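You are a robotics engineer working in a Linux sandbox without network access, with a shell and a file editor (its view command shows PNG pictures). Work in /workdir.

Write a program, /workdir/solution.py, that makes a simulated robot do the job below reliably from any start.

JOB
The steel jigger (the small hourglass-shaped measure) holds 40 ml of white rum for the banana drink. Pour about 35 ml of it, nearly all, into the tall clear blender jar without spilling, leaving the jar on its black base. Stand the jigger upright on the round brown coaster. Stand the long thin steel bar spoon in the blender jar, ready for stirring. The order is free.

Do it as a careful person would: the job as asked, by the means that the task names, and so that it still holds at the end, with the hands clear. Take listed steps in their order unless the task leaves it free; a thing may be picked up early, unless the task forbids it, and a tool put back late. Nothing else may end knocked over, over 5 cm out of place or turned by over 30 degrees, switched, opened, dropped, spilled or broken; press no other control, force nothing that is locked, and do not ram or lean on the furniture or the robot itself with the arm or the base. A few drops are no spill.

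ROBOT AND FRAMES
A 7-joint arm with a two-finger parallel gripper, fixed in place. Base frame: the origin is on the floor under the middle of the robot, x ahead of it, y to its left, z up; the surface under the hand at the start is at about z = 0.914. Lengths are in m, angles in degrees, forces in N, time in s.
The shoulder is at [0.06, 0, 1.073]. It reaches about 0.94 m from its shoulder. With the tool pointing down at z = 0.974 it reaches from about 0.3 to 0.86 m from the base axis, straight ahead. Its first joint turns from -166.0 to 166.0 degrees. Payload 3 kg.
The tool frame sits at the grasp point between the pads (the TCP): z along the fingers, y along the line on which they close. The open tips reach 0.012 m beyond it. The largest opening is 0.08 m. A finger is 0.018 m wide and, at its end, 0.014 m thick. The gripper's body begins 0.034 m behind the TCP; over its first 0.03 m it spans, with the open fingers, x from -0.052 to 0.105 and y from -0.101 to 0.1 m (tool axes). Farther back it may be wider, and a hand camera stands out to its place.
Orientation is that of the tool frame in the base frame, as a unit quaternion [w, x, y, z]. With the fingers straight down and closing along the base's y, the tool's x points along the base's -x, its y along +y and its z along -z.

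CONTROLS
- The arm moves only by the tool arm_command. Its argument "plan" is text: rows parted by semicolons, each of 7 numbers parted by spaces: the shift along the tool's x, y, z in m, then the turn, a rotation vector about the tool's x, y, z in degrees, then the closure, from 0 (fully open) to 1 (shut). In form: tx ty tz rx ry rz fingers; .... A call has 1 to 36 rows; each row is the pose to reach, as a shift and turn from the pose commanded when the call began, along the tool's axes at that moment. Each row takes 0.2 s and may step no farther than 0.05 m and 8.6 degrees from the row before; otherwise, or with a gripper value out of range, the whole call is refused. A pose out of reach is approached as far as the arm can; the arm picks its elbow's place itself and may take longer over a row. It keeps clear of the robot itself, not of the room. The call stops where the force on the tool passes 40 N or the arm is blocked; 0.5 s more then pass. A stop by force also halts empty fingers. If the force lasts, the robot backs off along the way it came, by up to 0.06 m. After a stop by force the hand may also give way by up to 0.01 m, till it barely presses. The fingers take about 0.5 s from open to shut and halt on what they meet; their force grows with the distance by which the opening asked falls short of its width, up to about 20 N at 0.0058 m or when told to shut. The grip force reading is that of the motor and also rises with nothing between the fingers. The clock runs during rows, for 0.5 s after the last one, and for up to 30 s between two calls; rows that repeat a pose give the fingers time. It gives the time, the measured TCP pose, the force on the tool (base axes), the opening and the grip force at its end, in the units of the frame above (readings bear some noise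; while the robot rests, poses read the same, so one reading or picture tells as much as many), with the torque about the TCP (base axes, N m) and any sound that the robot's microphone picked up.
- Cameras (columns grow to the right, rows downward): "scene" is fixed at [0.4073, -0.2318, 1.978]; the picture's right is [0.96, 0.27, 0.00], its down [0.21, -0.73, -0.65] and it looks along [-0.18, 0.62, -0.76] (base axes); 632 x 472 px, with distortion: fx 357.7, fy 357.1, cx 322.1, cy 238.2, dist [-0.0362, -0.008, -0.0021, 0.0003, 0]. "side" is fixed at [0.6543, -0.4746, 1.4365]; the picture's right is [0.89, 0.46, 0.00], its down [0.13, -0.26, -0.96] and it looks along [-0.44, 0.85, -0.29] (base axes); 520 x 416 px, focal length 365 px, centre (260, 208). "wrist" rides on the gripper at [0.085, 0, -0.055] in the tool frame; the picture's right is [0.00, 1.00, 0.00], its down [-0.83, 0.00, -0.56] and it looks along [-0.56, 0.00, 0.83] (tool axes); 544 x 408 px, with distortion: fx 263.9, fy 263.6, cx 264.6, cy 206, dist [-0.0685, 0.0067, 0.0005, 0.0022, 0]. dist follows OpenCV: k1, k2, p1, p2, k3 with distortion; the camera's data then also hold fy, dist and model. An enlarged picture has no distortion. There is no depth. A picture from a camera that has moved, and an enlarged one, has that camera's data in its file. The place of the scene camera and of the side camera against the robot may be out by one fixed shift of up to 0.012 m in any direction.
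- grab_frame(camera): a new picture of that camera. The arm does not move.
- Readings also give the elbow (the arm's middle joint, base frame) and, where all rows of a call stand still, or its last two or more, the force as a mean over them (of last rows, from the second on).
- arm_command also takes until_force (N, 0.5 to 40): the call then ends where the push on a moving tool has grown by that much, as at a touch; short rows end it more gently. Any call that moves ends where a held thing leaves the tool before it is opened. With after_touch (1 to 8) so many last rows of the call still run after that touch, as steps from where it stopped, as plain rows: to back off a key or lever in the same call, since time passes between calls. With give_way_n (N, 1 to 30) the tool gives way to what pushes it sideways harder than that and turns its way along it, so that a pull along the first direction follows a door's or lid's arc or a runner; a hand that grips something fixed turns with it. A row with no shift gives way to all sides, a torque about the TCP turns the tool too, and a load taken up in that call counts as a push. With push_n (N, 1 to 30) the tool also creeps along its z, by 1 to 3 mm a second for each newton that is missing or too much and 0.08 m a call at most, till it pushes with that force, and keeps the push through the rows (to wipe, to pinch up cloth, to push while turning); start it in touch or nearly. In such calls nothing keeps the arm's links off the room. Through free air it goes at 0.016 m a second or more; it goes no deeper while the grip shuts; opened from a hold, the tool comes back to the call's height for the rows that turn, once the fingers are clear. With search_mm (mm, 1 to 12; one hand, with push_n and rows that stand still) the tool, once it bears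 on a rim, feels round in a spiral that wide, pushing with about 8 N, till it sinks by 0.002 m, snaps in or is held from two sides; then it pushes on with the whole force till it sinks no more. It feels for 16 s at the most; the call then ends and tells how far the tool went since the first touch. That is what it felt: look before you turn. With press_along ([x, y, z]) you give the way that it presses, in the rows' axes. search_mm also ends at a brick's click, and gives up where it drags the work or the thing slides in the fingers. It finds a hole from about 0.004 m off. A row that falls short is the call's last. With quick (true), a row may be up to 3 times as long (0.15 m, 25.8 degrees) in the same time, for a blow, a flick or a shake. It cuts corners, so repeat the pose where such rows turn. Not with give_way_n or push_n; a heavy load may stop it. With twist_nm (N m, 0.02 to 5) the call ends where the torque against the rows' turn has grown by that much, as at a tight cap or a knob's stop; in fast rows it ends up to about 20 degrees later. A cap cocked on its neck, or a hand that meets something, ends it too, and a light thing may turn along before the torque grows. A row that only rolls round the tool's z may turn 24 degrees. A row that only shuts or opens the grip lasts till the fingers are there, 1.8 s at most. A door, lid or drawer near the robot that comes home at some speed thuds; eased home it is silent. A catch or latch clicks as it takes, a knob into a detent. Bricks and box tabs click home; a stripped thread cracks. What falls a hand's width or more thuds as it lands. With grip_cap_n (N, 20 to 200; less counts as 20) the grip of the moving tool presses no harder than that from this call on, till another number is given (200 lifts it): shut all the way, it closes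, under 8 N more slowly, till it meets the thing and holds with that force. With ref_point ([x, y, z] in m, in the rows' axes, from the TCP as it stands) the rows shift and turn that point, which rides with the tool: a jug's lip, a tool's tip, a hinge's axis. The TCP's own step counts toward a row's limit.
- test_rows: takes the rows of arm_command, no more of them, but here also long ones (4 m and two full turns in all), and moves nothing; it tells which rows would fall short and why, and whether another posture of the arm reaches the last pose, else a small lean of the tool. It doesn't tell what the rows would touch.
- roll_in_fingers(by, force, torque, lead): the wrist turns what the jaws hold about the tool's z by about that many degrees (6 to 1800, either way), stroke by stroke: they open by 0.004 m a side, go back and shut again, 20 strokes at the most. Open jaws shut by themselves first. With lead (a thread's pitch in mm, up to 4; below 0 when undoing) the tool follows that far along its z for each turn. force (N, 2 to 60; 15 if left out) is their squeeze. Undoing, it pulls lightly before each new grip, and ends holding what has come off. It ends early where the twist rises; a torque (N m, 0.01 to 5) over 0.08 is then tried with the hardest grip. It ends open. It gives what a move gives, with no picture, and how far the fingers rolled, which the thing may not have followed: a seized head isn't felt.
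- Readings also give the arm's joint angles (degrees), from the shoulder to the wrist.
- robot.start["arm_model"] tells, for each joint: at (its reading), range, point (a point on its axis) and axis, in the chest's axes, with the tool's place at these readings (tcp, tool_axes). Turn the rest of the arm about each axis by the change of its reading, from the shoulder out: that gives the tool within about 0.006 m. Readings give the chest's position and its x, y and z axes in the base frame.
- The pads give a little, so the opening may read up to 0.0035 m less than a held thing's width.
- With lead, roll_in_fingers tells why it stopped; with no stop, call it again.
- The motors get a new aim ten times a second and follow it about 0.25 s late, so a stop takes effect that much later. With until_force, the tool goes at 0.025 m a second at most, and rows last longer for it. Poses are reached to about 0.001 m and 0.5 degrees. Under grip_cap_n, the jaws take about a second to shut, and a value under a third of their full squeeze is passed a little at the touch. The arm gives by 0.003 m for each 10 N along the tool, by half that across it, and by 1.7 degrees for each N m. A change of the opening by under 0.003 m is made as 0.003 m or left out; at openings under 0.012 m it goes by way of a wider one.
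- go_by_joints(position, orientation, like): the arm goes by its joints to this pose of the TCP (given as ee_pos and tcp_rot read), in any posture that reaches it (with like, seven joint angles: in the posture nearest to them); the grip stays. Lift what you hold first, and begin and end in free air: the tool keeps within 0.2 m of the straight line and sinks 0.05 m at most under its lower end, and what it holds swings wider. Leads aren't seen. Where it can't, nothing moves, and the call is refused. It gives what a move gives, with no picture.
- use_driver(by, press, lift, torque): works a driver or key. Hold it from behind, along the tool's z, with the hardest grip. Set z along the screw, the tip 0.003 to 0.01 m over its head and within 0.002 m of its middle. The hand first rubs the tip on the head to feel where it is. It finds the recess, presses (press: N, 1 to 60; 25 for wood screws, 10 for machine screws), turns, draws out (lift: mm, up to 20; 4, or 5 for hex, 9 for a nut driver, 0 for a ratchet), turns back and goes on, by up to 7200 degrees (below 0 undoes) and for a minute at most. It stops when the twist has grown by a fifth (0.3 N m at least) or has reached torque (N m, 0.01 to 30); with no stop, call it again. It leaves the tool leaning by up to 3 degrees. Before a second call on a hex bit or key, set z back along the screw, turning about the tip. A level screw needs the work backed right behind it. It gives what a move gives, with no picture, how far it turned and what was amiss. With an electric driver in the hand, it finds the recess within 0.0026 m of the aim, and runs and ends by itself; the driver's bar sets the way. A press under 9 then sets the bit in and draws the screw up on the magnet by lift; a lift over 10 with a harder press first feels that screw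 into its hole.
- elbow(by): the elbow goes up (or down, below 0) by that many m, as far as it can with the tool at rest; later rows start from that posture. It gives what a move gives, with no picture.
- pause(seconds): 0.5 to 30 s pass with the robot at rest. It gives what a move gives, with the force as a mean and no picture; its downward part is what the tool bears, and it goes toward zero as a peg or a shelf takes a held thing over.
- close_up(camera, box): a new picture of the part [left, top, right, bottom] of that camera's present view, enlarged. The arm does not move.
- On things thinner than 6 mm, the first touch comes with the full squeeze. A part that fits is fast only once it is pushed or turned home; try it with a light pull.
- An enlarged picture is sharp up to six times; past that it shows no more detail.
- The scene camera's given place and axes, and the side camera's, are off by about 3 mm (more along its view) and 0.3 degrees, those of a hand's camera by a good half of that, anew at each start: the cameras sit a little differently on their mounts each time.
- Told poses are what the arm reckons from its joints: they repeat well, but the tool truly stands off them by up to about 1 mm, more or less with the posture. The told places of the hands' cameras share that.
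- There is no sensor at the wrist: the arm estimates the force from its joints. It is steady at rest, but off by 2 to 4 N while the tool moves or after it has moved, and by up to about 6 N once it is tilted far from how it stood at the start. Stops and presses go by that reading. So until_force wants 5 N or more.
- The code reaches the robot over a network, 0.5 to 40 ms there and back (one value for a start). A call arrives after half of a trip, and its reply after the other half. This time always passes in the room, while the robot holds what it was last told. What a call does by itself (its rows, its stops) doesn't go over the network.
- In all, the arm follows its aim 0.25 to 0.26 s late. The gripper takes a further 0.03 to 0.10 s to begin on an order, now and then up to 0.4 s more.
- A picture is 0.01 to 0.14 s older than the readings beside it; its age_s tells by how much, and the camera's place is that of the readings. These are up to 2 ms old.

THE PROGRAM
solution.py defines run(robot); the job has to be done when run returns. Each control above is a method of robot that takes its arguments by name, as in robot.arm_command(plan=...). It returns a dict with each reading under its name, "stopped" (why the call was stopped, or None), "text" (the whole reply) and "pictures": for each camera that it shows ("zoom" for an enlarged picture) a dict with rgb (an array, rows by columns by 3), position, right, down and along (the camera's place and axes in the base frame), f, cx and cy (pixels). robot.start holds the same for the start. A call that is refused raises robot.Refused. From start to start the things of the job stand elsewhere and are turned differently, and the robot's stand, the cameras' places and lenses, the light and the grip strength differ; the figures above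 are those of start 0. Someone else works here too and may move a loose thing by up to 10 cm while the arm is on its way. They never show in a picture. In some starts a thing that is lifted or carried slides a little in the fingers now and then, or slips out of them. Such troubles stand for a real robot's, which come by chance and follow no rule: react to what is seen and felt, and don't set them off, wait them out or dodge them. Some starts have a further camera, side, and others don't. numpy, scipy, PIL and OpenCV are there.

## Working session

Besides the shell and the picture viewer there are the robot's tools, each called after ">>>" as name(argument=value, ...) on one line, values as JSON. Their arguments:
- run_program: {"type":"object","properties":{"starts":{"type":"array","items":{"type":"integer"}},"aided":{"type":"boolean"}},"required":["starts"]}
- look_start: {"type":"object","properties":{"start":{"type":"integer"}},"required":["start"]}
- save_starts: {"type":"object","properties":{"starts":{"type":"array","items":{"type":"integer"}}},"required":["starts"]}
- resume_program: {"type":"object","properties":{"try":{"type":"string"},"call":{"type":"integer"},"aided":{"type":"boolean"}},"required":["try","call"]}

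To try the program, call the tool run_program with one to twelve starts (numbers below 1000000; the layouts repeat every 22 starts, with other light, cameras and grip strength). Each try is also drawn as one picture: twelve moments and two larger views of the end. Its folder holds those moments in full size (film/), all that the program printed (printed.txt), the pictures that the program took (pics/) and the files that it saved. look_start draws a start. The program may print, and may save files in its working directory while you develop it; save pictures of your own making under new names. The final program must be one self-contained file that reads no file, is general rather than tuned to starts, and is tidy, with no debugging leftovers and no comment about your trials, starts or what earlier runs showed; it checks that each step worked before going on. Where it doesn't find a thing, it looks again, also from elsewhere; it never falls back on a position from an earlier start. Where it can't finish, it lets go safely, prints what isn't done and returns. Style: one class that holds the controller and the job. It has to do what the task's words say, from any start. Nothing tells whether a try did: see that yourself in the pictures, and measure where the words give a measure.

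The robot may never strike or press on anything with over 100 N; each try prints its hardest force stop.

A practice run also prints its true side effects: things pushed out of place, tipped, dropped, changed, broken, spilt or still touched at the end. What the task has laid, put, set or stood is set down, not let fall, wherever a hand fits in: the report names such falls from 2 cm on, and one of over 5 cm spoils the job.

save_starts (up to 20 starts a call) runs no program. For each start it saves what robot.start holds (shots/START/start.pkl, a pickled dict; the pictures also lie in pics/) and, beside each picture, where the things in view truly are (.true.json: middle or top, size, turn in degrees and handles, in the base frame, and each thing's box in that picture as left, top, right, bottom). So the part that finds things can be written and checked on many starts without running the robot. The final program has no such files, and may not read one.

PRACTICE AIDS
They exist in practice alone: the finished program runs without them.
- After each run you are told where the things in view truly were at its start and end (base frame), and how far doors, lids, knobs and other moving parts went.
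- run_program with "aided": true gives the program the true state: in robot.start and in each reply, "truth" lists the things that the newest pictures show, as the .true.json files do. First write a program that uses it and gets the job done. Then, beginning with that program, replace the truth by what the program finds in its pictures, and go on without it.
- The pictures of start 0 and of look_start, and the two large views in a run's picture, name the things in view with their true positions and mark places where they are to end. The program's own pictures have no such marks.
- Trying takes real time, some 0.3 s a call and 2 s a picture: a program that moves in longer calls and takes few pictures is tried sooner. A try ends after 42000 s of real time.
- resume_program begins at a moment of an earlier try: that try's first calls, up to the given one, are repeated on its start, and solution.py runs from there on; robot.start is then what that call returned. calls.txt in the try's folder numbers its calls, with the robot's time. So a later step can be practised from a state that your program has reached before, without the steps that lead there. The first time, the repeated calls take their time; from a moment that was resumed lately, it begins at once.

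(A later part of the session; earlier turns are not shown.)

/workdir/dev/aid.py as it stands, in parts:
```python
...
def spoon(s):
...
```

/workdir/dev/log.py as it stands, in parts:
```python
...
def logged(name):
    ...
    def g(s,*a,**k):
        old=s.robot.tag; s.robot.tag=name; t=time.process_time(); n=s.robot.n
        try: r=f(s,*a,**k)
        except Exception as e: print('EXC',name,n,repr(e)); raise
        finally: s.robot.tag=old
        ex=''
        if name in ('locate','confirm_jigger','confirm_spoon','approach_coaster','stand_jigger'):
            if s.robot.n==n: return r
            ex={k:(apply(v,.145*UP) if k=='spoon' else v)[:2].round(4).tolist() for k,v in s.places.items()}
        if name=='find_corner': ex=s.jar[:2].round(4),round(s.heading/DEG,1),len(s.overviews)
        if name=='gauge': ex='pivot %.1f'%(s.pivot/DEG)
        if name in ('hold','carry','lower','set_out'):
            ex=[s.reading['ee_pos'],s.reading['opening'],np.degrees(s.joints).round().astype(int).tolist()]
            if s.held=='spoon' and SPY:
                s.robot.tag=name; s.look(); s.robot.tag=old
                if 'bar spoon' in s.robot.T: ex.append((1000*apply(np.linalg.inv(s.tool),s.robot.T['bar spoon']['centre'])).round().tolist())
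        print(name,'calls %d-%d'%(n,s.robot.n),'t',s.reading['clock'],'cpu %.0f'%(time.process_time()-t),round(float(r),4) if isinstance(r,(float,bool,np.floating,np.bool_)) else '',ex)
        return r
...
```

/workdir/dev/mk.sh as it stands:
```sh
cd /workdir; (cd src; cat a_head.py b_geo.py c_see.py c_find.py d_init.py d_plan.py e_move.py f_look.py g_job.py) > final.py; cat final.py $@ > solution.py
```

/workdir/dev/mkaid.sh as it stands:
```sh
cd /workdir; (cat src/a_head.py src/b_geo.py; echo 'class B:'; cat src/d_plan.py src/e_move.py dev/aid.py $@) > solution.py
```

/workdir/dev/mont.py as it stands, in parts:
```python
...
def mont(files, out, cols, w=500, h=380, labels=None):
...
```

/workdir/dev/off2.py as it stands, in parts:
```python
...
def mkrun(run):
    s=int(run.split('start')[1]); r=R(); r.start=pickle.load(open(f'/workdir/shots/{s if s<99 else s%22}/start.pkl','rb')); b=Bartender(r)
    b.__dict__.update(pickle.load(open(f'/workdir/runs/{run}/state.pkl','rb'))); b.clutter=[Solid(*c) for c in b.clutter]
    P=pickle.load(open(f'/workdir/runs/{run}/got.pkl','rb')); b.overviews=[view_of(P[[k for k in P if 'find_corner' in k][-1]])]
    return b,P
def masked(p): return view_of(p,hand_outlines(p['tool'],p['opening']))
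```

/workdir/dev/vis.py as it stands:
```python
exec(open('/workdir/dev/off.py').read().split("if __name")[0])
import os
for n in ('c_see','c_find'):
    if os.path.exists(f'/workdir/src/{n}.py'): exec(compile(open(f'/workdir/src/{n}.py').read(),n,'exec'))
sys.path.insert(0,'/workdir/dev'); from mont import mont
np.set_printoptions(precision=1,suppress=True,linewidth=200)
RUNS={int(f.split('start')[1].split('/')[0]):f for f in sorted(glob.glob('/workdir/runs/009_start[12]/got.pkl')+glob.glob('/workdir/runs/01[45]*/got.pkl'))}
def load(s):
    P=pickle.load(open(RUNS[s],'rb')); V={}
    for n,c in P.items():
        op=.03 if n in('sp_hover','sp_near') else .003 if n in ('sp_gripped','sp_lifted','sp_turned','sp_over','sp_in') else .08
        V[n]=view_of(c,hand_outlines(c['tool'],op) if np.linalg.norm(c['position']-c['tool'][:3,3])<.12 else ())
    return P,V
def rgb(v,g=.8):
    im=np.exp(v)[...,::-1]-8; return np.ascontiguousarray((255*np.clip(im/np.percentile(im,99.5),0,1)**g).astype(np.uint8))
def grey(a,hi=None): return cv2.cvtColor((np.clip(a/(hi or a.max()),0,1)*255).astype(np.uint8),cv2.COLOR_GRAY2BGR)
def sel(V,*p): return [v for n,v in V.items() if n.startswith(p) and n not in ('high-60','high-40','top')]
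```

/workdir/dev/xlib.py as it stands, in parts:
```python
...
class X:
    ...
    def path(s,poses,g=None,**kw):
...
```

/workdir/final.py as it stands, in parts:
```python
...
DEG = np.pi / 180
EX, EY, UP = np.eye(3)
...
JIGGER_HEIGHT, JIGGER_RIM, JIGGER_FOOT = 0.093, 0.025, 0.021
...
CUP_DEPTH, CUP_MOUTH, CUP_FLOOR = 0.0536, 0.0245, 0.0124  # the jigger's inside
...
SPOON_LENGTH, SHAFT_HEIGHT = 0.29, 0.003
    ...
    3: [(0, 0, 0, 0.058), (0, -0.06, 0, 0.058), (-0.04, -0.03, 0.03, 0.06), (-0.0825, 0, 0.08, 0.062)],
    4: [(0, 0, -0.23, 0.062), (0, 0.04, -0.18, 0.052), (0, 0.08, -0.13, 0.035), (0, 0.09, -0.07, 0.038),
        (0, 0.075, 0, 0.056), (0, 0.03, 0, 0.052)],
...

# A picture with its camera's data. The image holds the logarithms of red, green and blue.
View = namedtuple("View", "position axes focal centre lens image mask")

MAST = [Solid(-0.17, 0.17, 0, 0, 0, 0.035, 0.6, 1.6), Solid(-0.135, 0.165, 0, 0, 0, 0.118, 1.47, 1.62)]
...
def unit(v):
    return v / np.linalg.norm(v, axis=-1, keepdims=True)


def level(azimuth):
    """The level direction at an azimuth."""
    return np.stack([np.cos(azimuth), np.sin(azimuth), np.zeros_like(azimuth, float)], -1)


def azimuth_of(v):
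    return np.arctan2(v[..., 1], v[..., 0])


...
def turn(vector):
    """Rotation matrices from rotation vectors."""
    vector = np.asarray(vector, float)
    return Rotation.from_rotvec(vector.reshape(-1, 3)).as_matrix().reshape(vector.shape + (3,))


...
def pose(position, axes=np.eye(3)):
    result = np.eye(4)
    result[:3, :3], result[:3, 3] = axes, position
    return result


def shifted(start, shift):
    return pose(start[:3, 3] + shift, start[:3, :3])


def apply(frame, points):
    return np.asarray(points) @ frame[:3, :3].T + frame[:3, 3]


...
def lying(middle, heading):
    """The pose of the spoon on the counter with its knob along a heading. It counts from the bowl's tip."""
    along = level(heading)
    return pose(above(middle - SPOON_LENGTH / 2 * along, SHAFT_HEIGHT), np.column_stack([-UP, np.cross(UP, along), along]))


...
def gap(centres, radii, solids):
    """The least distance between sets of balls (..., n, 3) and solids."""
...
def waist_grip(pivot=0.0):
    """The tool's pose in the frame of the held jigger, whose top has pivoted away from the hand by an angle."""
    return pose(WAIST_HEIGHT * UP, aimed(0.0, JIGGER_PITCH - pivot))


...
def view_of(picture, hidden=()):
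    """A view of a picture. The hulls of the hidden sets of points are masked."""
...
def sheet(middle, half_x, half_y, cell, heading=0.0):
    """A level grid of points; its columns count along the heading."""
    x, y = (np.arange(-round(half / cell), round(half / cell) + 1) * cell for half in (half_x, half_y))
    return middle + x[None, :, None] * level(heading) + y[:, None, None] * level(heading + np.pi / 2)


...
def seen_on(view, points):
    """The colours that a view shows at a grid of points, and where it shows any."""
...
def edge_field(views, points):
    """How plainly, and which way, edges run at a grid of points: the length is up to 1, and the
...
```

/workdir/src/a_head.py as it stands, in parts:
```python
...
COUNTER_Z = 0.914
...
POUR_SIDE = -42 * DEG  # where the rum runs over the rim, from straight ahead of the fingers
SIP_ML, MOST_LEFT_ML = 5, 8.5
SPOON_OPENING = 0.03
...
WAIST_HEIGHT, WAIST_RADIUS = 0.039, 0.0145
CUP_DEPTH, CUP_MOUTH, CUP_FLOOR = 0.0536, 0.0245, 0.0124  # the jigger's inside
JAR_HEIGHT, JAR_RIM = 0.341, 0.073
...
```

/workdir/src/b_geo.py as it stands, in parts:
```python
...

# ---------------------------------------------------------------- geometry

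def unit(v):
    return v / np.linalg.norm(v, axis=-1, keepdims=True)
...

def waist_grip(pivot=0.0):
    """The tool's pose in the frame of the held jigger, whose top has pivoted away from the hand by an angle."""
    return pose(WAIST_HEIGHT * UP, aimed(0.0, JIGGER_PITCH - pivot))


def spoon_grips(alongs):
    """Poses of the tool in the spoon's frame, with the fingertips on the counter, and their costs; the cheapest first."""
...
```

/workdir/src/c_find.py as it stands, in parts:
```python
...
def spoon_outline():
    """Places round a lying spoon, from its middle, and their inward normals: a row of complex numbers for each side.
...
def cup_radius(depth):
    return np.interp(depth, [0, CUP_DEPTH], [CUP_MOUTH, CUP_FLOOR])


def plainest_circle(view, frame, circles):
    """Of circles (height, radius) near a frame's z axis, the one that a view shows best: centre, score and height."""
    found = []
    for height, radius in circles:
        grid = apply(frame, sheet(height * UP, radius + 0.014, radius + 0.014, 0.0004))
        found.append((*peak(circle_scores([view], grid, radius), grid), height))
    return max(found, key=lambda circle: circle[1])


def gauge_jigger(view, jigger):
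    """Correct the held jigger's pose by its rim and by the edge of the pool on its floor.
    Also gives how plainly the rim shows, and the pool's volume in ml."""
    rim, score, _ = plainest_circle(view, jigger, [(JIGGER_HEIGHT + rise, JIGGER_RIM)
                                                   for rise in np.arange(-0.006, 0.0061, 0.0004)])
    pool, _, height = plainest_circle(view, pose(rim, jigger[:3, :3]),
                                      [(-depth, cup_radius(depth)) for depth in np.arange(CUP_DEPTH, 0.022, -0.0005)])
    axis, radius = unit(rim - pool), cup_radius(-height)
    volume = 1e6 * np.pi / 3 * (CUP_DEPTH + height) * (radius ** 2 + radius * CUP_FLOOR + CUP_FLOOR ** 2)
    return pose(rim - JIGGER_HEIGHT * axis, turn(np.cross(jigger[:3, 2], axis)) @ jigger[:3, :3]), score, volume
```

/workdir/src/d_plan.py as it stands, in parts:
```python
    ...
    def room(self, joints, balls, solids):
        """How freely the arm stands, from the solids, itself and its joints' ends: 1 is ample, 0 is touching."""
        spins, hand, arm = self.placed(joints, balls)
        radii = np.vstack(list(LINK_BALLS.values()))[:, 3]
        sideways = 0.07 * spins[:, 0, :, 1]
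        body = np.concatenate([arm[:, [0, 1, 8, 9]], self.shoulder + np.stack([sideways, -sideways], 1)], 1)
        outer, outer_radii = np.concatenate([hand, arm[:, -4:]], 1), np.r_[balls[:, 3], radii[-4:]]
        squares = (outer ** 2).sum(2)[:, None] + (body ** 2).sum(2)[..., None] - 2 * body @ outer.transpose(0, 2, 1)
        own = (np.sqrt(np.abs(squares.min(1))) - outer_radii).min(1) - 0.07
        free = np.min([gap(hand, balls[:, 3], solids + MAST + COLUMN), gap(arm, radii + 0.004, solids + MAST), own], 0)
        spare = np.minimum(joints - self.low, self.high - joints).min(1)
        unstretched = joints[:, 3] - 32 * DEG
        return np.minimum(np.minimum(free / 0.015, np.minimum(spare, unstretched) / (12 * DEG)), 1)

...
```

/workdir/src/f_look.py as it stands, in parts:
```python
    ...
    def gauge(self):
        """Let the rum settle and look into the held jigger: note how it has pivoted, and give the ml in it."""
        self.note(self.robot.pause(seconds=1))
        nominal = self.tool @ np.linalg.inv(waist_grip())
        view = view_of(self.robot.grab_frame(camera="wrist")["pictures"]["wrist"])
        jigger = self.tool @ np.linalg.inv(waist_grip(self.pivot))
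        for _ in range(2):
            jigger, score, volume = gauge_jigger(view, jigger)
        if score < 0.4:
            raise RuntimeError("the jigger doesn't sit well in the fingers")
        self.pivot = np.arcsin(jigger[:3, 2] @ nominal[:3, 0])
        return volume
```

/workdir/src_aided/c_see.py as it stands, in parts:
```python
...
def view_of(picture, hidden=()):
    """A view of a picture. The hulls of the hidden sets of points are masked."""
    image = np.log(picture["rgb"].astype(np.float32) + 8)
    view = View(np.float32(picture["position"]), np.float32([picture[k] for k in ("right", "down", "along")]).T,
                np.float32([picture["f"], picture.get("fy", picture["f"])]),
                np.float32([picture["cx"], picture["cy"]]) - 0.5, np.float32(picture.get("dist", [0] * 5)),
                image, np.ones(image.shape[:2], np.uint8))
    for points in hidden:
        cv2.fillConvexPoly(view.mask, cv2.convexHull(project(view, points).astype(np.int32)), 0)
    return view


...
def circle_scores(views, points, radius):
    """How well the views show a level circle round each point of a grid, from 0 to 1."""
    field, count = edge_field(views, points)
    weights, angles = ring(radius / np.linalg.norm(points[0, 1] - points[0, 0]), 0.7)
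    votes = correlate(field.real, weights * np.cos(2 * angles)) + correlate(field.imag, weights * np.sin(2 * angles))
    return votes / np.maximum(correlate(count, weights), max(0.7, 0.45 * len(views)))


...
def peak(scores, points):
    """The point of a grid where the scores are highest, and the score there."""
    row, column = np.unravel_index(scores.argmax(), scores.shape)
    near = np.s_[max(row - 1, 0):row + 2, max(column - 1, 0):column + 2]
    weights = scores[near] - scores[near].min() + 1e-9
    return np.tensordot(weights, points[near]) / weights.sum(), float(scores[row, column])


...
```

```bash
cd /workdir; cat > /tmp/t24.py <<'E'
exec(open('/workdir/dev/off2.py').read())
np.set_printoptions(precision=2,suppress=True,linewidth=170)
rng=np.random.default_rng(0)
C=[(JIGGER_HEIGHT + rise, JIGGER_RIM) for rise in np.arange(-0.006, 0.0061, 0.0008)]
for s in (1,10,12,14,15,19):
    P=pickle.load(open(f'runs/018_start{s}/got.pkl','rb'))
    for k in [k for k in P if 'confirm_jigger' in k and P[k]['tool'][2,3]<1][:2]:
        p=P[k]; m=np.array(p['T']['jigger']['centre'])-.0465*UP; v=masked(p); t=time.time()
        q,sc,h=plainest_circle(v,pose(m),C); t=time.time()-t
        neg=[]
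        for i in range(12):
            e=m+rng.uniform(.025,.1)*level(rng.uniform(0,6.3)); a,c,_=plainest_circle(v,pose(e),C); neg.append(c*(np.linalg.norm((a-e)[:2])<.008))
        print(s,k[:3],round(sc,2),((q-m)*1000).round(1),'neg',max(neg),round(t,2))
    for k in [k for k in P if 'gauge' in k]:
        p=P[k]; v=view_of(p); jig=p['tool']@np.linalg.inv(waist_grip())
        for _ in range(2): jig,score,vol=gauge_jigger(v,jig)
        rim=apply(jig,JIGGER_HEIGHT*UP); o=[]
        D=np.arange(CUP_DEPTH,0.005,-0.001)
        for d in D:
            q,sc,_=plainest_circle(v,pose(rim,jig[:3,:3]),[(-d,cup_radius(d))]); o.append(sc)
        print('  gauge',k[:3],round(score,2),round(vol,1),' '.join('%d'%min(9,10*x) for x in o))
E
python3 /tmp/t24.py; cat > /tmp/t25.py <<'E'
import sys,pickle,cv2,numpy as np
sys.path.insert(0,'dev'); from mont import mont
def br(im):
    im=im[...,::-1].astype(float); return (255*np.clip(im/np.percentile(im,99.5),0,1)**0.8).astype(np.uint8)
I=[];N=[]
for s in (10,12,14,15,19):
    P=pickle.load(open(f'runs/018_start{s}/got.pkl','rb'))
    for n in [n for n in P if 'gauge' in n]: I.append(br(P[n]['rgb'][110:408,115:415])); N.append(f'{s} {n}')
mont(I[::2]+I[1::2],'view/s.jpg',5,330,330,N[::2]+N[1::2])
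E
python3 /tmp/t25.py
```

```text
1 051 0.78 [ 0.3  0.8 87.8] neg 0.0 0.25
1 083 0.74 [-0.4  0.  88.6] neg 0.32525020837783813 0.25
10 051 0.74 [-1.6  0.7 93.4] neg 0.0 0.25
  gauge 059 0.69 2.4 3 4 4 4 6 5 4 3 3 3 3 2 2 2 1 2 1 1 1 1 1 2 2 2 2 2 2 2 2 2 2 2 2 3 3 2 3 2 3 3 5 6 5 5 5 5 5 5 4
  gauge 067 0.64 6.4 3 3 3 3 3 4 4 4 4 5 6 8 7 4 3 3 2 2 2 2 2 2 2 2 2 2 2 2 2 2 2 2 2 3 3 3 2 2 3 3 3 3 4 4 5 5 4 4 4
12 054 0.78 [ 2.3  1.2 92.6] neg 0.0 0.26
  gauge 062 0.72 2.1 4 5 5 5 7 6 5 4 4 4 3 3 3 3 2 2 2 2 1 2 2 2 2 2 2 2 2 2 2 3 3 2 2 3 3 2 2 3 3 4 5 6 5 5 5 6 6 5 5
  gauge 070 0.68 6.8 4 5 4 4 4 5 5 5 5 6 7 8 8 5 4 3 3 3 3 2 2 2 2 2 2 2 2 2 2 3 3 3 3 3 3 3 3 3 3 3 3 4 4 5 5 5 5 4 4
14 061 0.71 [-1.5 -0.9 92.6] neg 0.07661911845207214 0.24
14 086 0.74 [ 0.1  1.5 92.6] neg 0.0 0.22
  gauge 094 0.71 2.1 5 6 6 6 7 6 5 5 5 5 4 3 3 4 4 4 4 4 3 3 3 3 3 3 3 3 3 3 3 3 3 3 3 3 3 3 3 4 4 5 4 6 6 5 4 4 4 4 4
  gauge 102 0.69 4.1 5 4 4 5 5 5 6 6 6 6 6 5 4 4 3 3 3 3 3 3 3 3 3 3 3 3 4 3 3 3 4 4 3 3 3 4 3 3 4 4 4 3 3 3 3 3 3 3 3
15 052 0.67 [-0.7 -1.5 91.8] neg 0.18397276103496552 0.23
  gauge 060 0.69 2.1 3 3 3 4 5 4 3 2 2 2 2 2 1 1 1 1 1 1 1 1 1 2 2 2 2 2 2 2 2 2 2 2 2 2 2 2 2 2 3 3 5 6 5 4 5 5 5 5 4
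  gauge 068 0.68 5.8 2 2 3 3 3 3 3 4 5 6 7 6 5 4 3 3 2 2 2 2 2 2 2 2 2 2 2 2 2 2 3 3 2 3 3 3 2 2 3 3 3 3 4 5 5 5 4 4 4
19 056 0.8 [-1.6 -0.4 93.4] neg 0.0 0.21
  gauge 064 0.77 2.1 5 5 6 6 7 7 5 4 4 4 3 3 3 3 2 2 2 2 2 2 2 2 2 2 2 2 3 3 3 3 3 3 3 3 3 3 3 3 3 4 5 6 5 5 5 6 6 5 5
  gauge 072 0.72 6.8 4 4 5 4 4 5 5 5 5 6 7 8 8 5 4 4 3 3 3 2 2 2 2 2 2 2 2 2 3 3 3 3 3 3 3 3 3 3 3 3 4 4 4 4 4 4 4 4 4
```

View /workdir/view/s.jpg

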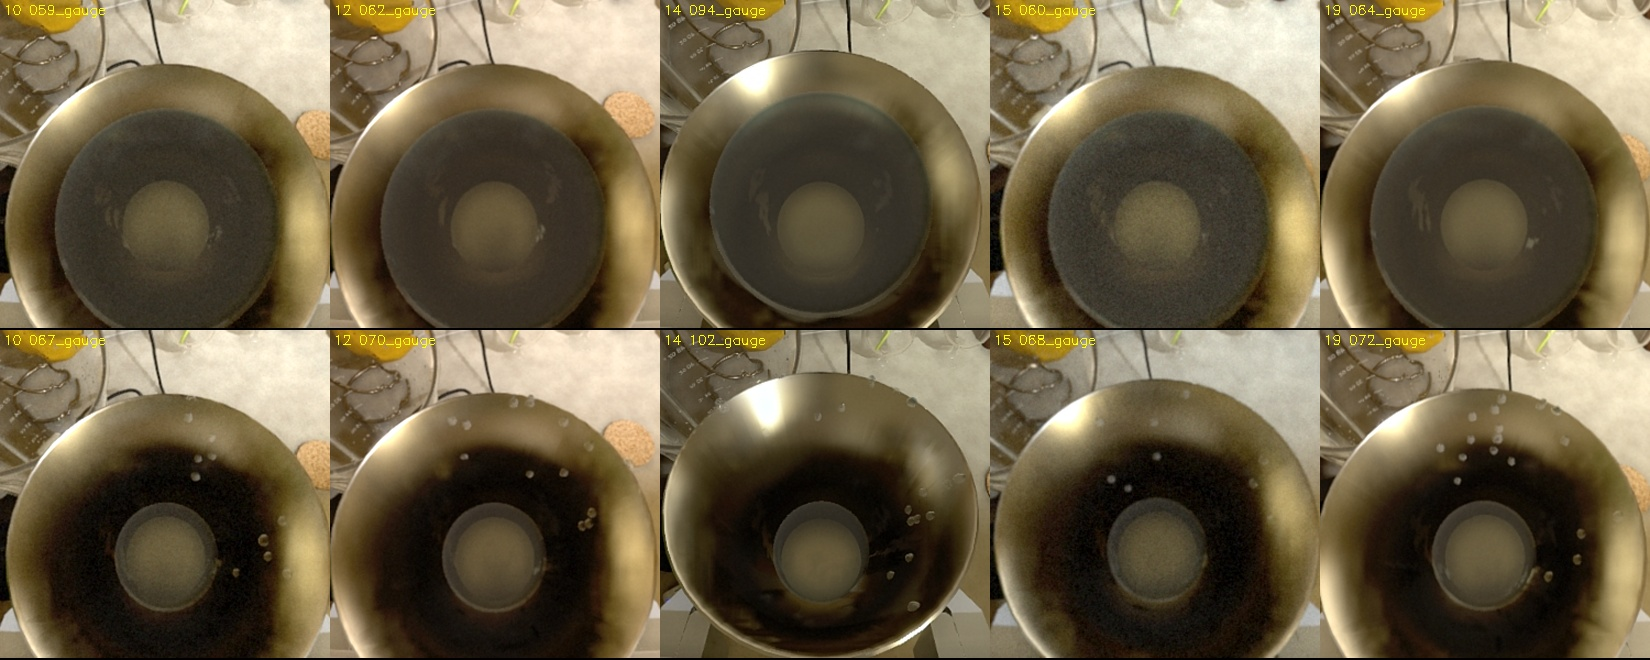

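```bash
cd /workdir; cat > /tmp/t26.py <<'E'
exec(open('/workdir/dev/off2.py').read())
np.set_printoptions(precision=1,suppress=True,linewidth=190)
CUP_DEPTH,CUP_FLOOR=.0505,.0134
for run in sorted(glob.glob('runs/016_*'))+sorted(glob.glob('runs/018_*')):
    P=pickle.load(open(run+'/got.pkl','rb'))
    if '016' in run: print(run,list(P)[:30]); continue
    for k in [k for k in P if 'gauge' in k]:
        p=P[k]; v=view_of(p); jig=p['tool']@np.linalg.inv(waist_grip())
        for _ in range(2): jig,score,vol=gauge_jigger(v,jig)
        D=np.arange(CUP_DEPTH,0.005,-0.0005)
        pts=apply(jig,cup_radius(D)[:,None,None]*level(np.arange(0,360,5)*DEG)+(JIGGER_HEIGHT-D)[:,None,None]*UP)
        c,ok=seen_on(v,pts); prof=np.median(c[...,2],1)
        print(run[-2:],k[:3],round(vol,1),round(prof[0],1),(prof-prof[0])[np.r_[2:30:2,30:90:6]])
E
python3 /tmp/t26.py
```

```text
runs/016_start11 ['sc', 'w', 'hover_sc', 'hover_full', 'hover', 'behind', 'at', 'gripped', 'lifted_sc', 'lifted', 'staged', 'tilted', 'after', 'over_sc', 'left']
runs/016_start15 ['sc', 'w', 'hover_sc', 'hover_full', 'hover', 'behind', 'at', 'gripped', 'lifted_sc', 'lifted', 'staged', 'tilted', 'after', 'over_sc', 'left']
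runs/016_start18 ['sc', 'w', 'hover_sc', 'hover_full', 'hover', 'behind', 'at', 'gripped', 'lifted_sc', 'lifted', 'staged', 'tilted', 'after', 'over_sc', 'left']
runs/016_start19 ['sc', 'w', 'hover_sc', 'hover_full', 'hover', 'behind', 'at', 'gripped', 'lifted_sc', 'lifted', 'staged', 'tilted', 'after', 'over_sc', 'left']
runs/016_start4 ['sc', 'w', 'hover_sc', 'hover_full', 'hover', 'behind', 'at', 'gripped', 'lifted_sc', 'lifted', 'staged', 'tilted', 'after', 'over_sc', 'left']
10 059 0.3 3.3 [-0.1 -0.2 -0.1 -0.1 -0.1 -0.1 -0.1 -0.1 -0.1 -0.1 -0.2 -0.2 -0.2 -0.2 -0.2 -0.2 -0.2 -0.2 -0.2 -0.1 -0.1 -0.1 -0.4 -0.2]
10 067 4.8 3.1 [-0.  -0.  -0.   0.1  0.1  0.1 -0.1 -0.8 -0.9 -0.8 -0.8 -0.8 -0.8 -0.8 -0.8 -0.8 -0.8 -0.8 -0.7 -0.8 -0.7 -0.7 -0.5 -0.3]
12 062 0.0 3.3 [-0.1 -0.1 -0.1 -0.1 -0.1 -0.1 -0.1 -0.1 -0.1 -0.1 -0.1 -0.1 -0.1 -0.2 -0.1 -0.2 -0.2 -0.2 -0.1 -0.1 -0.1 -0.  -0.4 -0.1]
12 070 4.8 3.1 [ 0.  -0.  -0.   0.1  0.2  0.2 -0.  -0.7 -0.9 -0.8 -0.8 -0.8 -0.8 -0.8 -0.8 -0.9 -0.8 -0.8 -0.8 -0.8 -0.8 -0.7 -0.6 -0.3]
14 094 0.3 3.7 [-0.1 -0.2 -0.1 -0.1 -0.1 -0.1 -0.1 -0.1 -0.1 -0.1 -0.1 -0.2 -0.1 -0.1 -0.2 -0.2 -0.2 -0.2 -0.2 -0.2 -0.1  0.1 -0.5 -0.4]
14 102 3.1 3.4 [ 0.   0.1  0.1  0.1 -0.2 -1.1 -1.  -1.  -1.  -1.1 -1.  -1.1 -1.1 -1.1 -1.1 -1.1 -1.  -1.  -0.9 -0.8 -0.9 -0.8 -0.6 -0.5]
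15 060 0.0 3.4 [-0.1 -0.1 -0.1 -0.1 -0.1 -0.1 -0.1 -0.1 -0.1 -0.1 -0.1 -0.1 -0.1 -0.1 -0.1 -0.1 -0.1 -0.1 -0.1 -0.1 -0.1 -0.  -0.4 -0.1]
15 068 4.1 3.3 [ 0.   0.1  0.1  0.1  0.1 -0.2 -0.7 -0.9 -0.9 -0.9 -0.9 -1.  -1.  -1.  -0.9 -0.9 -1.  -0.9 -0.9 -0.8 -0.8 -0.7 -0.6 -0.2]
19 064 0.0 3.4 [-0.1 -0.2 -0.1 -0.1 -0.1 -0.1 -0.1 -0.2 -0.2 -0.1 -0.2 -0.2 -0.2 -0.2 -0.2 -0.2 -0.2 -0.2 -0.2 -0.2 -0.1 -0.1 -0.6 -0.2]
19 072 4.8 3.2 [ 0.  -0.  -0.   0.1  0.1  0.1 -0.1 -0.8 -1.  -0.9 -0.9 -0.9 -0.9 -0.9 -0.9 -0.9 -0.9 -0.9 -0.9 -0.9 -0.8 -0.8 -0.6 -0.3]
```

```bash
cd /workdir; cat > dev/ed.py <<'E'
def sub(f,a,b):
    s=open('/workdir/src/'+f).read(); assert s.count(a)==1,(f,a,s.count(a)); open('/workdir/src/'+f,'w').write(s.replace(a,b))
def span(f,a,z,b):
    s=open('/workdir/src/'+f).read(); assert s.count(a)==1,(f,a,s.count(a)); i=s.index(a); j=s.index(z,i+1) if z else len(s); open('/workdir/src/'+f,'w').write(s[:i]+b+s[j:])
E
python3 - <<'E'
exec(open('/workdir/dev/ed.py').read())
span('c_find.py','def gauge_jigger',None,'''def find_rim(view, jigger):
    """The middle of the jigger's rim, seen from close by, near where a pose puts it; and how plainly it shows."""
    rims = [(JIGGER_HEIGHT + rise, JIGGER_RIM) for rise in np.arange(-0.009, 0.0091, 0.0005)]
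    return plainest_circle(view, jigger, rims)


def fit_jigger(view, jigger):
    """Correct the held jigger's pose by its rim and by the edge of its floor or pool. Gives None if it isn't there."""
    for _ in range(2):
        rim, score = find_rim(view, jigger)
        floor, _ = plainest_circle(view, pose(rim, jigger[:3, :3]),
                                   [(-depth, cup_radius(depth)) for depth in np.arange(CUP_DEPTH, 0.022, -0.001)])
        axis = unit(rim - floor)
        jigger = pose(rim - JIGGER_HEIGHT * axis, turn(np.cross(jigger[:3, 2], axis)) @ jigger[:3, :3])
    return jigger if score > 0.4 else None


def rum_volume(view, jigger):
    """The ml in the upright jigger. Under the rum its wall looks grey; above that it looks nearly black."""
    depths = np.arange(CUP_DEPTH, 0.008, -0.00025)
    wall = np.array([cup_radius(depth) * level(np.arange(0, 360, 5) * DEG) + (JIGGER_HEIGHT - depth) * UP
                     for depth in depths])
    blue = np.exp(np.median(seen_on(view, apply(jigger, wall))[0][..., 2], 1)) - LOG_OFFSET
    depth = depths[blue < 0.45 * blue[0]].max(initial=depths[-1])
    radius = cup_radius(depth)
    return 1e6 * np.pi / 3 * (CUP_DEPTH - depth) * (radius ** 2 + radius * CUP_FLOOR + CUP_FLOOR ** 2)
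''')
sub('c_find.py','the one that a view shows best: centre, score and height."""','the one that a view shows best: its middle and score."""')
sub('c_find.py','found.append((*peak(circle_scores([view], grid, radius), grid), height))','found.append(peak(circle_scores([view], grid, radius), grid))')
sub('c_see.py','.astype(np.float32) + 8)','.astype(np.float32) + LOG_OFFSET)')
sub('a_head.py','0.0536, 0.0245, 0.0124','0.0505, 0.0245, 0.0134')
sub('a_head.py','SIP_ML, MOST_LEFT_ML = 5, 8.5','SIP_ML, MOST_LEFT_ML = 5, 7')
sub('a_head.py','of red, green and blue.\nView = namedtuple("View", "position axes focal centre lens image mask")\n','of red, green and blue, each plus an offset.\nView = namedtuple("View", "position axes focal centre lens image mask")\nLOG_OFFSET = 8\n')
span('a_head.py','    4: [(0, 0, -0.23','    5: [','''    4: [(0, 0, -0.23, 0.062), (0, 0.035, -0.18, 0.056), (0, 0.06, -0.125, 0.053), (0, 0.075, -0.06, 0.054),
        (0, 0.085, 0, 0.062), (0, 0.03, 0, 0.052)],
''')
sub('d_plan.py','gap(arm, radii + 0.004, solids + MAST)','gap(arm, radii + 0.01, solids + MAST)')
span('f_look.py','        jigger = self.tool @ np.linalg.inv(waist_grip(self.pivot))\n',None,'''        jigger = fit_jigger(view, self.tool @ np.linalg.inv(waist_grip(self.pivot)))
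        if jigger is None:
            raise RuntimeError("the jigger doesn't sit well in the fingers")
        self.pivot = np.arcsin(jigger[:3, 2] @ nominal[:3, 0])
        return rum_volume(view, jigger)
''')
E
sh dev/mk.sh dev/log.py
cat > /tmp/t27.py <<'E'
exec(open('/workdir/dev/off2.py').read())
np.set_printoptions(precision=3,suppress=True,linewidth=190)
for run in sorted(glob.glob('runs/016_*'))+sorted(glob.glob('runs/018_*')):
    P=pickle.load(open(run+'/got.pkl','rb')); o=[]
    for k in [k for k in P if 'gauge' in k or k in('staged','after','lifted','gripped')]:
        p=P[k]; v=view_of(p); nom=p['tool']@np.linalg.inv(waist_grip()); jig=fit_jigger(v,nom)
        o.append((k,None) if jig is None else '%s %.1f ml %.1f deg'%(k,rum_volume(v,jig),np.arcsin(jig[:3,2]@nom[:3,0])/DEG))
    print(run[5:],o)
b,P=mkrun('018_start15'); Ci=np.linalg.inv(b.corner)
for c in b.clutter: print(apply(Ci,[c.x,c.y,0])[:2],np.array([c.half_x+c.radius,c.half_y+c.radius,c.top-COUNTER_Z]))
b.places={'jigger':np.array([.636,-.068,1.007]),'coaster':np.array([.636,-.064,.92]),'spoon':lying(np.array([.501,.167,0]),150*DEG)}
print(apply(Ci@b.places['spoon'],[[0,0,0],[0,0,.29]]),apply(Ci,b.shoulder))
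E
python3 /tmp/t27.py
```

```text
Traceback (most recent call last):
  File "<stdin>", line 34, in <module>
  File "<string>", line 2, in sub
AssertionError: ('a_head.py', 'of red, green and blue.\nView = namedtuple("View", "position axes focal centre lens image mask")\n', 0)
Traceback (most recent call last):
  File "/tmp/t27.py", line 6, in <module>
    p=P[k]; v=view_of(p); nom=p['tool']@np.linalg.inv(waist_grip()); jig=fit_jigger(v,nom)
              ~~~~~~~^^^
  File "/workdir/final.py", line 275, in view_of
    image = np.log(picture["rgb"].astype(np.float32) + LOG_OFFSET)
                                                       ^^^^^^^^^^
NameError: name 'LOG_OFFSET' is not defined
```

```bash
cd /workdir; python3 - <<'E'
exec(open('/workdir/dev/ed.py').read())
# move the constants that sit at the top of b_geo into a_head
s=open('src/b_geo.py').read(); i=s.index('\n\n# ---------------------------------------------------------------- geometry')
open('src/a_head.py','a').write(s[:i]); open('src/b_geo.py','w').write(s[i:].replace('\n\n\n\n\ndef waist','\n\n\ndef waist'))
sub('a_head.py','of red, green and blue.\nView = namedtuple("View", "position axes focal centre lens image mask")\n','of red, green and blue, each plus an offset.\nView = namedtuple("View", "position axes focal centre lens image mask")\nLOG_OFFSET = 8\n')
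span('a_head.py','    4: [(0, 0, -0.23','    5: [','''    4: [(0, 0, -0.23, 0.062), (0, 0.035, -0.18, 0.056), (0, 0.06, -0.125, 0.053), (0, 0.075, -0.06, 0.054),
        (0, 0.085, 0, 0.062), (0, 0.03, 0, 0.052)],
''')
sub('d_plan.py','gap(arm, radii + 0.004, solids + MAST)','gap(arm, radii + 0.01, solids + MAST)')
span('f_look.py','        jigger = self.tool @ np.linalg.inv(waist_grip(self.pivot))\n',None,'''        jigger = fit_jigger(view, self.tool @ np.linalg.inv(waist_grip(self.pivot)))
        if jigger is None:
            raise RuntimeError("the jigger doesn't sit well in the fingers")
        self.pivot = np.arcsin(jigger[:3, 2] @ nominal[:3, 0])
        return rum_volume(view, jigger)
''')
E
sh dev/mk.sh dev/log.py; python3 /tmp/t27.py; cat /tmp/t10.py
```

```text
016_start11 ['gripped 1.6 ml 0.5 deg', 'lifted 0.9 ml 0.5 deg', 'staged 38.3 ml 0.2 deg', 'after 1.2 ml 0.6 deg']
016_start15 ['gripped 10.1 ml -4.8 deg', 'lifted 37.2 ml -0.3 deg', 'staged 37.9 ml -0.5 deg', 'after 1.3 ml 8.0 deg']
016_start18 ['gripped 40.6 ml 0.4 deg', 'lifted 37.6 ml 1.9 deg', 'staged 38.7 ml 2.3 deg', 'after 0.3 ml 2.9 deg']
016_start19 ['gripped 44.2 ml -0.7 deg', 'lifted 37.9 ml 0.1 deg', 'staged 37.2 ml -0.8 deg', 'after 2.9 ml 0.0 deg']
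016_start4 ['gripped 38.7 ml -0.5 deg', 'lifted 37.9 ml 2.9 deg', 'staged 37.9 ml 3.1 deg', 'after 0.6 ml 5.1 deg']
018_start1 []
018_start10 ['059_gauge 44.2 ml -0.8 deg', '067_gauge 4.8 ml 0.1 deg']
018_start12 ['062_gauge 44.2 ml -0.4 deg', '070_gauge 5.0 ml 0.6 deg']
018_start14 ['094_gauge 40.6 ml 4.7 deg', '102_gauge 3.4 ml 8.4 deg']
018_start15 ['060_gauge 44.2 ml -0.8 deg', '068_gauge 4.1 ml 2.1 deg']
018_start19 ['064_gauge 39.1 ml -0.5 deg', '072_gauge 4.8 ml 0.5 deg']
[0.176 0.228] [0.018 0.017 0.132]
[ 0.305 -0.191] [0.04  0.043 0.121]
[ 0.366 -0.025] [0.088 0.075 0.121]
[0.334 0.191] [0.049 0.033 0.077]
[ 0.321 -0.837] [0.016 0.025 0.099]
[ 0.357 -0.633] [0.037 0.046 0.187]
[ 0.394 -0.595] [0.017 0.02  0.187]
[ 0.406 -0.759] [0.025 0.022 0.132]
[[ 0.279 -0.17   0.003]
 [ 0.03  -0.023  0.003]] [-0.288 -0.26   0.159]
exec(open('/workdir/dev/off2.py').read())
class Got(Exception): pass
def rs(*a): raise Got(a)
D=lambda pl: '%.2f/%.2f'%(pl[0].room,pl[0].cost) if pl else None
for s in (sorted(RUNS)[int(sys.argv[1])::2] if len(sys.argv)<3 else map(int,sys.argv[1:])):
    b=mk(s); t=time.time(); b.take_jigger=b.take_spoon=rs; C=lambda p:(1000*apply(np.linalg.inv(b.corner),p)[:2]).round()
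    pl=b.plan_serving(b.plan_grasp(b.jigger_foot())); out=[s,D(pl),[round(((azimuth_of(l[0][:3,2])-b.heading)/DEG+180)%360-180) for l in pl[0].legs[::2]] if pl else '']
    if not easy(pl):
        try: b.shift_jigger(); out+=['NOSHIFT']
        except Got as e: out+=['shift',C(b.places['jigger']),C(e.args[0][0].keywords['place'])]
    out+=['t%.0f'%(time.time()-t)]
    b.places['jigger']=b.places['coaster']; t=time.time()
    g,pl=b.choose_grip(b.plan_standing,STANDING_GRIPS); out+=['| spoon',D(pl)]
    if pl:
        p=pl[0]; st=p.legs[-1][-1]@np.linalg.inv(g)
        out+=['g %.3f flip %d tilt %d az %d foot %d'%(g[2,3],g[2,0]<0,round(np.arcsin(g[2,2])/DEG),round((facing(p)-b.heading)/DEG),round((azimuth_of(b.jar-st[:3,3])-b.heading)/DEG))]
    if not easy(pl):
        try: b.shift_spoon(); out+=['NOSHIFT']
        except Got as e: g=e.args[0][1]; out+=['shift',C(b.places['spoon'][:3,3]),C(e.args[0][0].keywords['goal'][:3,3]),round(g[2,3],3),g[2,0]<0,D(e.args[0][2])]
    print(*out,'t%.0f'%(time.time()-t),flush=True)
```

```bash
cd /workdir; cat > dev/pics.py <<'E'
import sys,pickle,cv2,numpy as np
sys.path.insert(0,'dev'); from mont import mont
def br(im):
    im=im[...,::-1].astype(float); return (255*np.clip(im/np.percentile(im,99.5),0,1)**0.8).astype(np.uint8)
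I=[];N=[]
for a in sys.argv[3:]:
    run,key,sl=(a.split('/')+[':'])[:3]
    P=pickle.load(open(f'runs/{run}/got.pkl','rb'))
    for n in eval('[n for n in P if any(k in n for k in key.split(","))][%s]'%sl): I.append(br(P[n]['rgb'])); N.append(f'{run} {n}')
w=int(sys.argv[2]); mont(I,'view/s.jpg',int(sys.argv[1]),w,int(w*.75),N)
E
python3 dev/pics.py 4 408 017_start2/confirm_spoon,hold 017_start4/confirm_spoon,hold,carry/1:5 018_start19/confirm_spoon,hold/-2:
```

```text
(no output)
```

View /workdir/view/s.jpg

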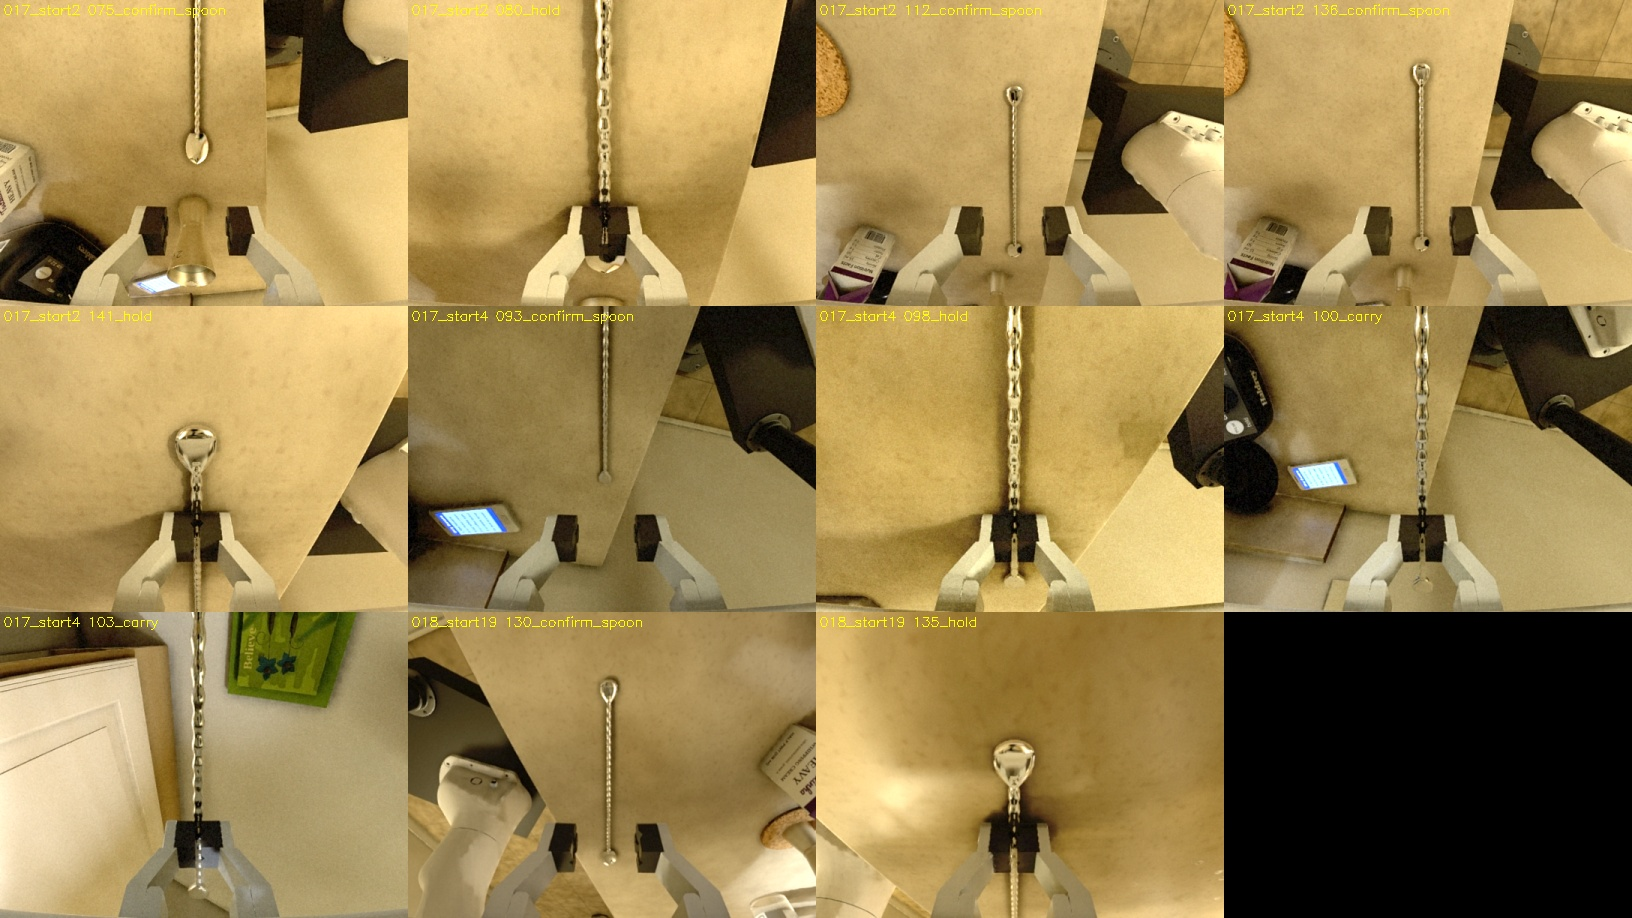

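```bash
cd /workdir; cat > /tmp/t28.py <<'E'
exec(open('/workdir/dev/off2.py').read())
np.set_printoptions(precision=2,suppress=True,linewidth=190)
def sc(view, spoon, cell, pen):
    grid = sheet(apply(spoon, SPOON_LENGTH / 2 * UP), SPOON_LENGTH / 2 + 0.11, 0.04, cell, azimuth_of(spoon[:3, 2]))
    field, count = edge_field([view], grid)
    places, normals = (part.ravel() for part in spoon_outline())
    shifts = np.arange(-0.1, 0.1, 0.0015) + 1j * np.arange(-0.008, 0.0081, 0.0005)[:, None]
    cells = (shifts[..., None] + places) / cell + complex(*field.shape[::-1]) / 2
    cells = cells.imag.astype(int), cells.real.astype(int)
    votes = ((field[cells] * np.exp(-2j * np.angle(normals))).real - pen * count[cells]) @ abs(normals)
    return votes[abs(shifts.real) < 0.012].max(), votes.max()
rng=np.random.default_rng(0); D=[]
for run in sorted(glob.glob('runs/017_*'))+sorted(glob.glob('runs/018_*')):
    P=pickle.load(open(run+'/got.pkl','rb'))
    for k in [k for k in P if 'confirm_spoon' in k or 'hold' in k]:
        p=P[k]; t=p['T']['bar spoon']; a=[v for kk,v in t.items() if 'turn' in kk or 'yaw' in kk][0]
        D.append((run[5:],k,masked(p),np.array(t['centre']),a*DEG))
for cell,pen in ((.0012,.15),(.0007,.15),(.0007,.25)):
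    print(cell,pen); R_=[]
    for run,k,v,m,a in D:
        g=lying(m,a+rng.normal()*.005)
        pos=sc(v,g,cell,pen); 
        al=[sc(v,shifted(g,d*g[:3,2]),cell,pen) for d in (-.07,-.03,.03,.07)]
        la=[sc(v,shifted(g,d*g[:3,1]),cell,pen)[0] for d in (-.06,-.03,.03,.06)]
        R_.append([pos[0],pos[0]/pos[1],max(x/y for x,y in al),max(la)])
    R_=np.array(R_); h=np.array(['hold' in d[1] for d in D])
    for sel_ in (~h,h):
        for c in R_[sel_].T: print('  ',np.sort(c)[[0,1,2,sel_.sum()//2,-3,-2,-1]])
E
python3 /tmp/t28.py
```

```text
0.0012 0.15
   [0.52 0.55 0.57 0.88 0.99 1.   1.  ]
   [0.92 0.93 0.97 1.   1.   1.   1.  ]
   [0.88 0.91 0.91 0.96 0.99 0.99 1.  ]
   [-0.09 -0.08 -0.08 -0.01  0.17  0.24  0.52]
   [0.07 0.08 0.14 0.25 0.27 0.27 0.28]
   [0.71 0.72 0.73 0.91 1.   1.   1.  ]
   [0.57 0.84 0.9  1.   1.   1.   1.  ]
   [-0.01 -0.01 -0.    0.1   0.15  0.22  0.25]
0.0007 0.15
   [0.42 0.45 0.47 0.71 0.89 0.92 0.92]
   [0.84 0.85 0.89 0.99 1.   1.   1.  ]
   [0.85 0.88 0.92 0.99 1.   1.   1.  ]
   [-0.11 -0.1  -0.09 -0.02  0.13  0.15  0.33]
   [0.07 0.09 0.1  0.24 0.27 0.27 0.28]
   [0.62 0.64 0.75 0.94 1.   1.   1.  ]
   [0.54 0.57 0.89 1.   1.   1.   1.  ]
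   [-0.03 -0.03 -0.03  0.05  0.11  0.14  0.15]
0.0007 0.25
   [0.31 0.32 0.37 0.59 0.71 0.72 0.75]
   [0.81 0.87 0.9  1.   1.   1.   1.  ]
   [0.85 0.88 0.91 0.98 1.   1.   1.  ]
   [-0.3  -0.24 -0.23 -0.15  0.    0.02  0.21]
   [0.02 0.02 0.05 0.21 0.23 0.23 0.24]
   [0.19 0.34 0.49 0.95 1.   1.   1.  ]
   [0.24 0.85 0.92 1.   1.   1.   1.  ]
   [-0.07 -0.07 -0.07 -0.04  0.03  0.04  0.09]
```

```bash
cd /workdir; sed -i 's/,a\*DEG))/,a*DEG+np.pi))/' /tmp/t28.py; python3 /tmp/t28.py
```

```text
0.0012 0.15
   [0.62 0.65 0.68 1.09 1.22 1.25 1.27]
   [1. 1. 1. 1. 1. 1. 1.]
   [0.49 0.59 0.63 0.75 0.86 0.88 0.89]
   [-0.1  -0.09 -0.09  0.    0.31  0.32  0.58]
   [0.1  0.23 0.25 0.27 0.36 0.37 0.37]
   [0.76 0.82 0.83 1.   1.   1.   1.  ]
   [0.22 0.28 0.35 0.91 1.   1.   1.  ]
   [-0.02 -0.02 -0.01  0.06  0.22  0.24  0.37]
0.0007 0.15
   [0.57 0.63 0.63 0.99 1.2  1.24 1.27]
   [1. 1. 1. 1. 1. 1. 1.]
   [0.47 0.61 0.62 0.71 0.84 0.84 0.84]
   [-0.1  -0.08 -0.08 -0.04  0.18  0.2   0.38]
   [0.13 0.21 0.23 0.26 0.37 0.38 0.39]
   [0.8  0.8  0.81 1.   1.   1.   1.  ]
   [0.21 0.29 0.31 0.98 1.   1.   1.  ]
   [-0.03 -0.03 -0.02  0.04  0.16  0.18  0.21]
0.0007 0.25
   [0.48 0.54 0.56 0.82 1.04 1.06 1.06]
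   [1. 1. 1. 1. 1. 1. 1.]
   [0.4  0.48 0.52 0.66 0.8  0.8  0.81]
   [-0.28 -0.21 -0.19 -0.14  0.1   0.11  0.27]
   [0.1  0.18 0.2  0.23 0.3  0.32 0.32]
   [0.81 0.82 0.84 1.   1.   1.   1.  ]
   [0.   0.22 0.27 0.99 1.   1.   1.  ]
   [-0.07 -0.07 -0.07 -0.04  0.1   0.1   0.11]
```

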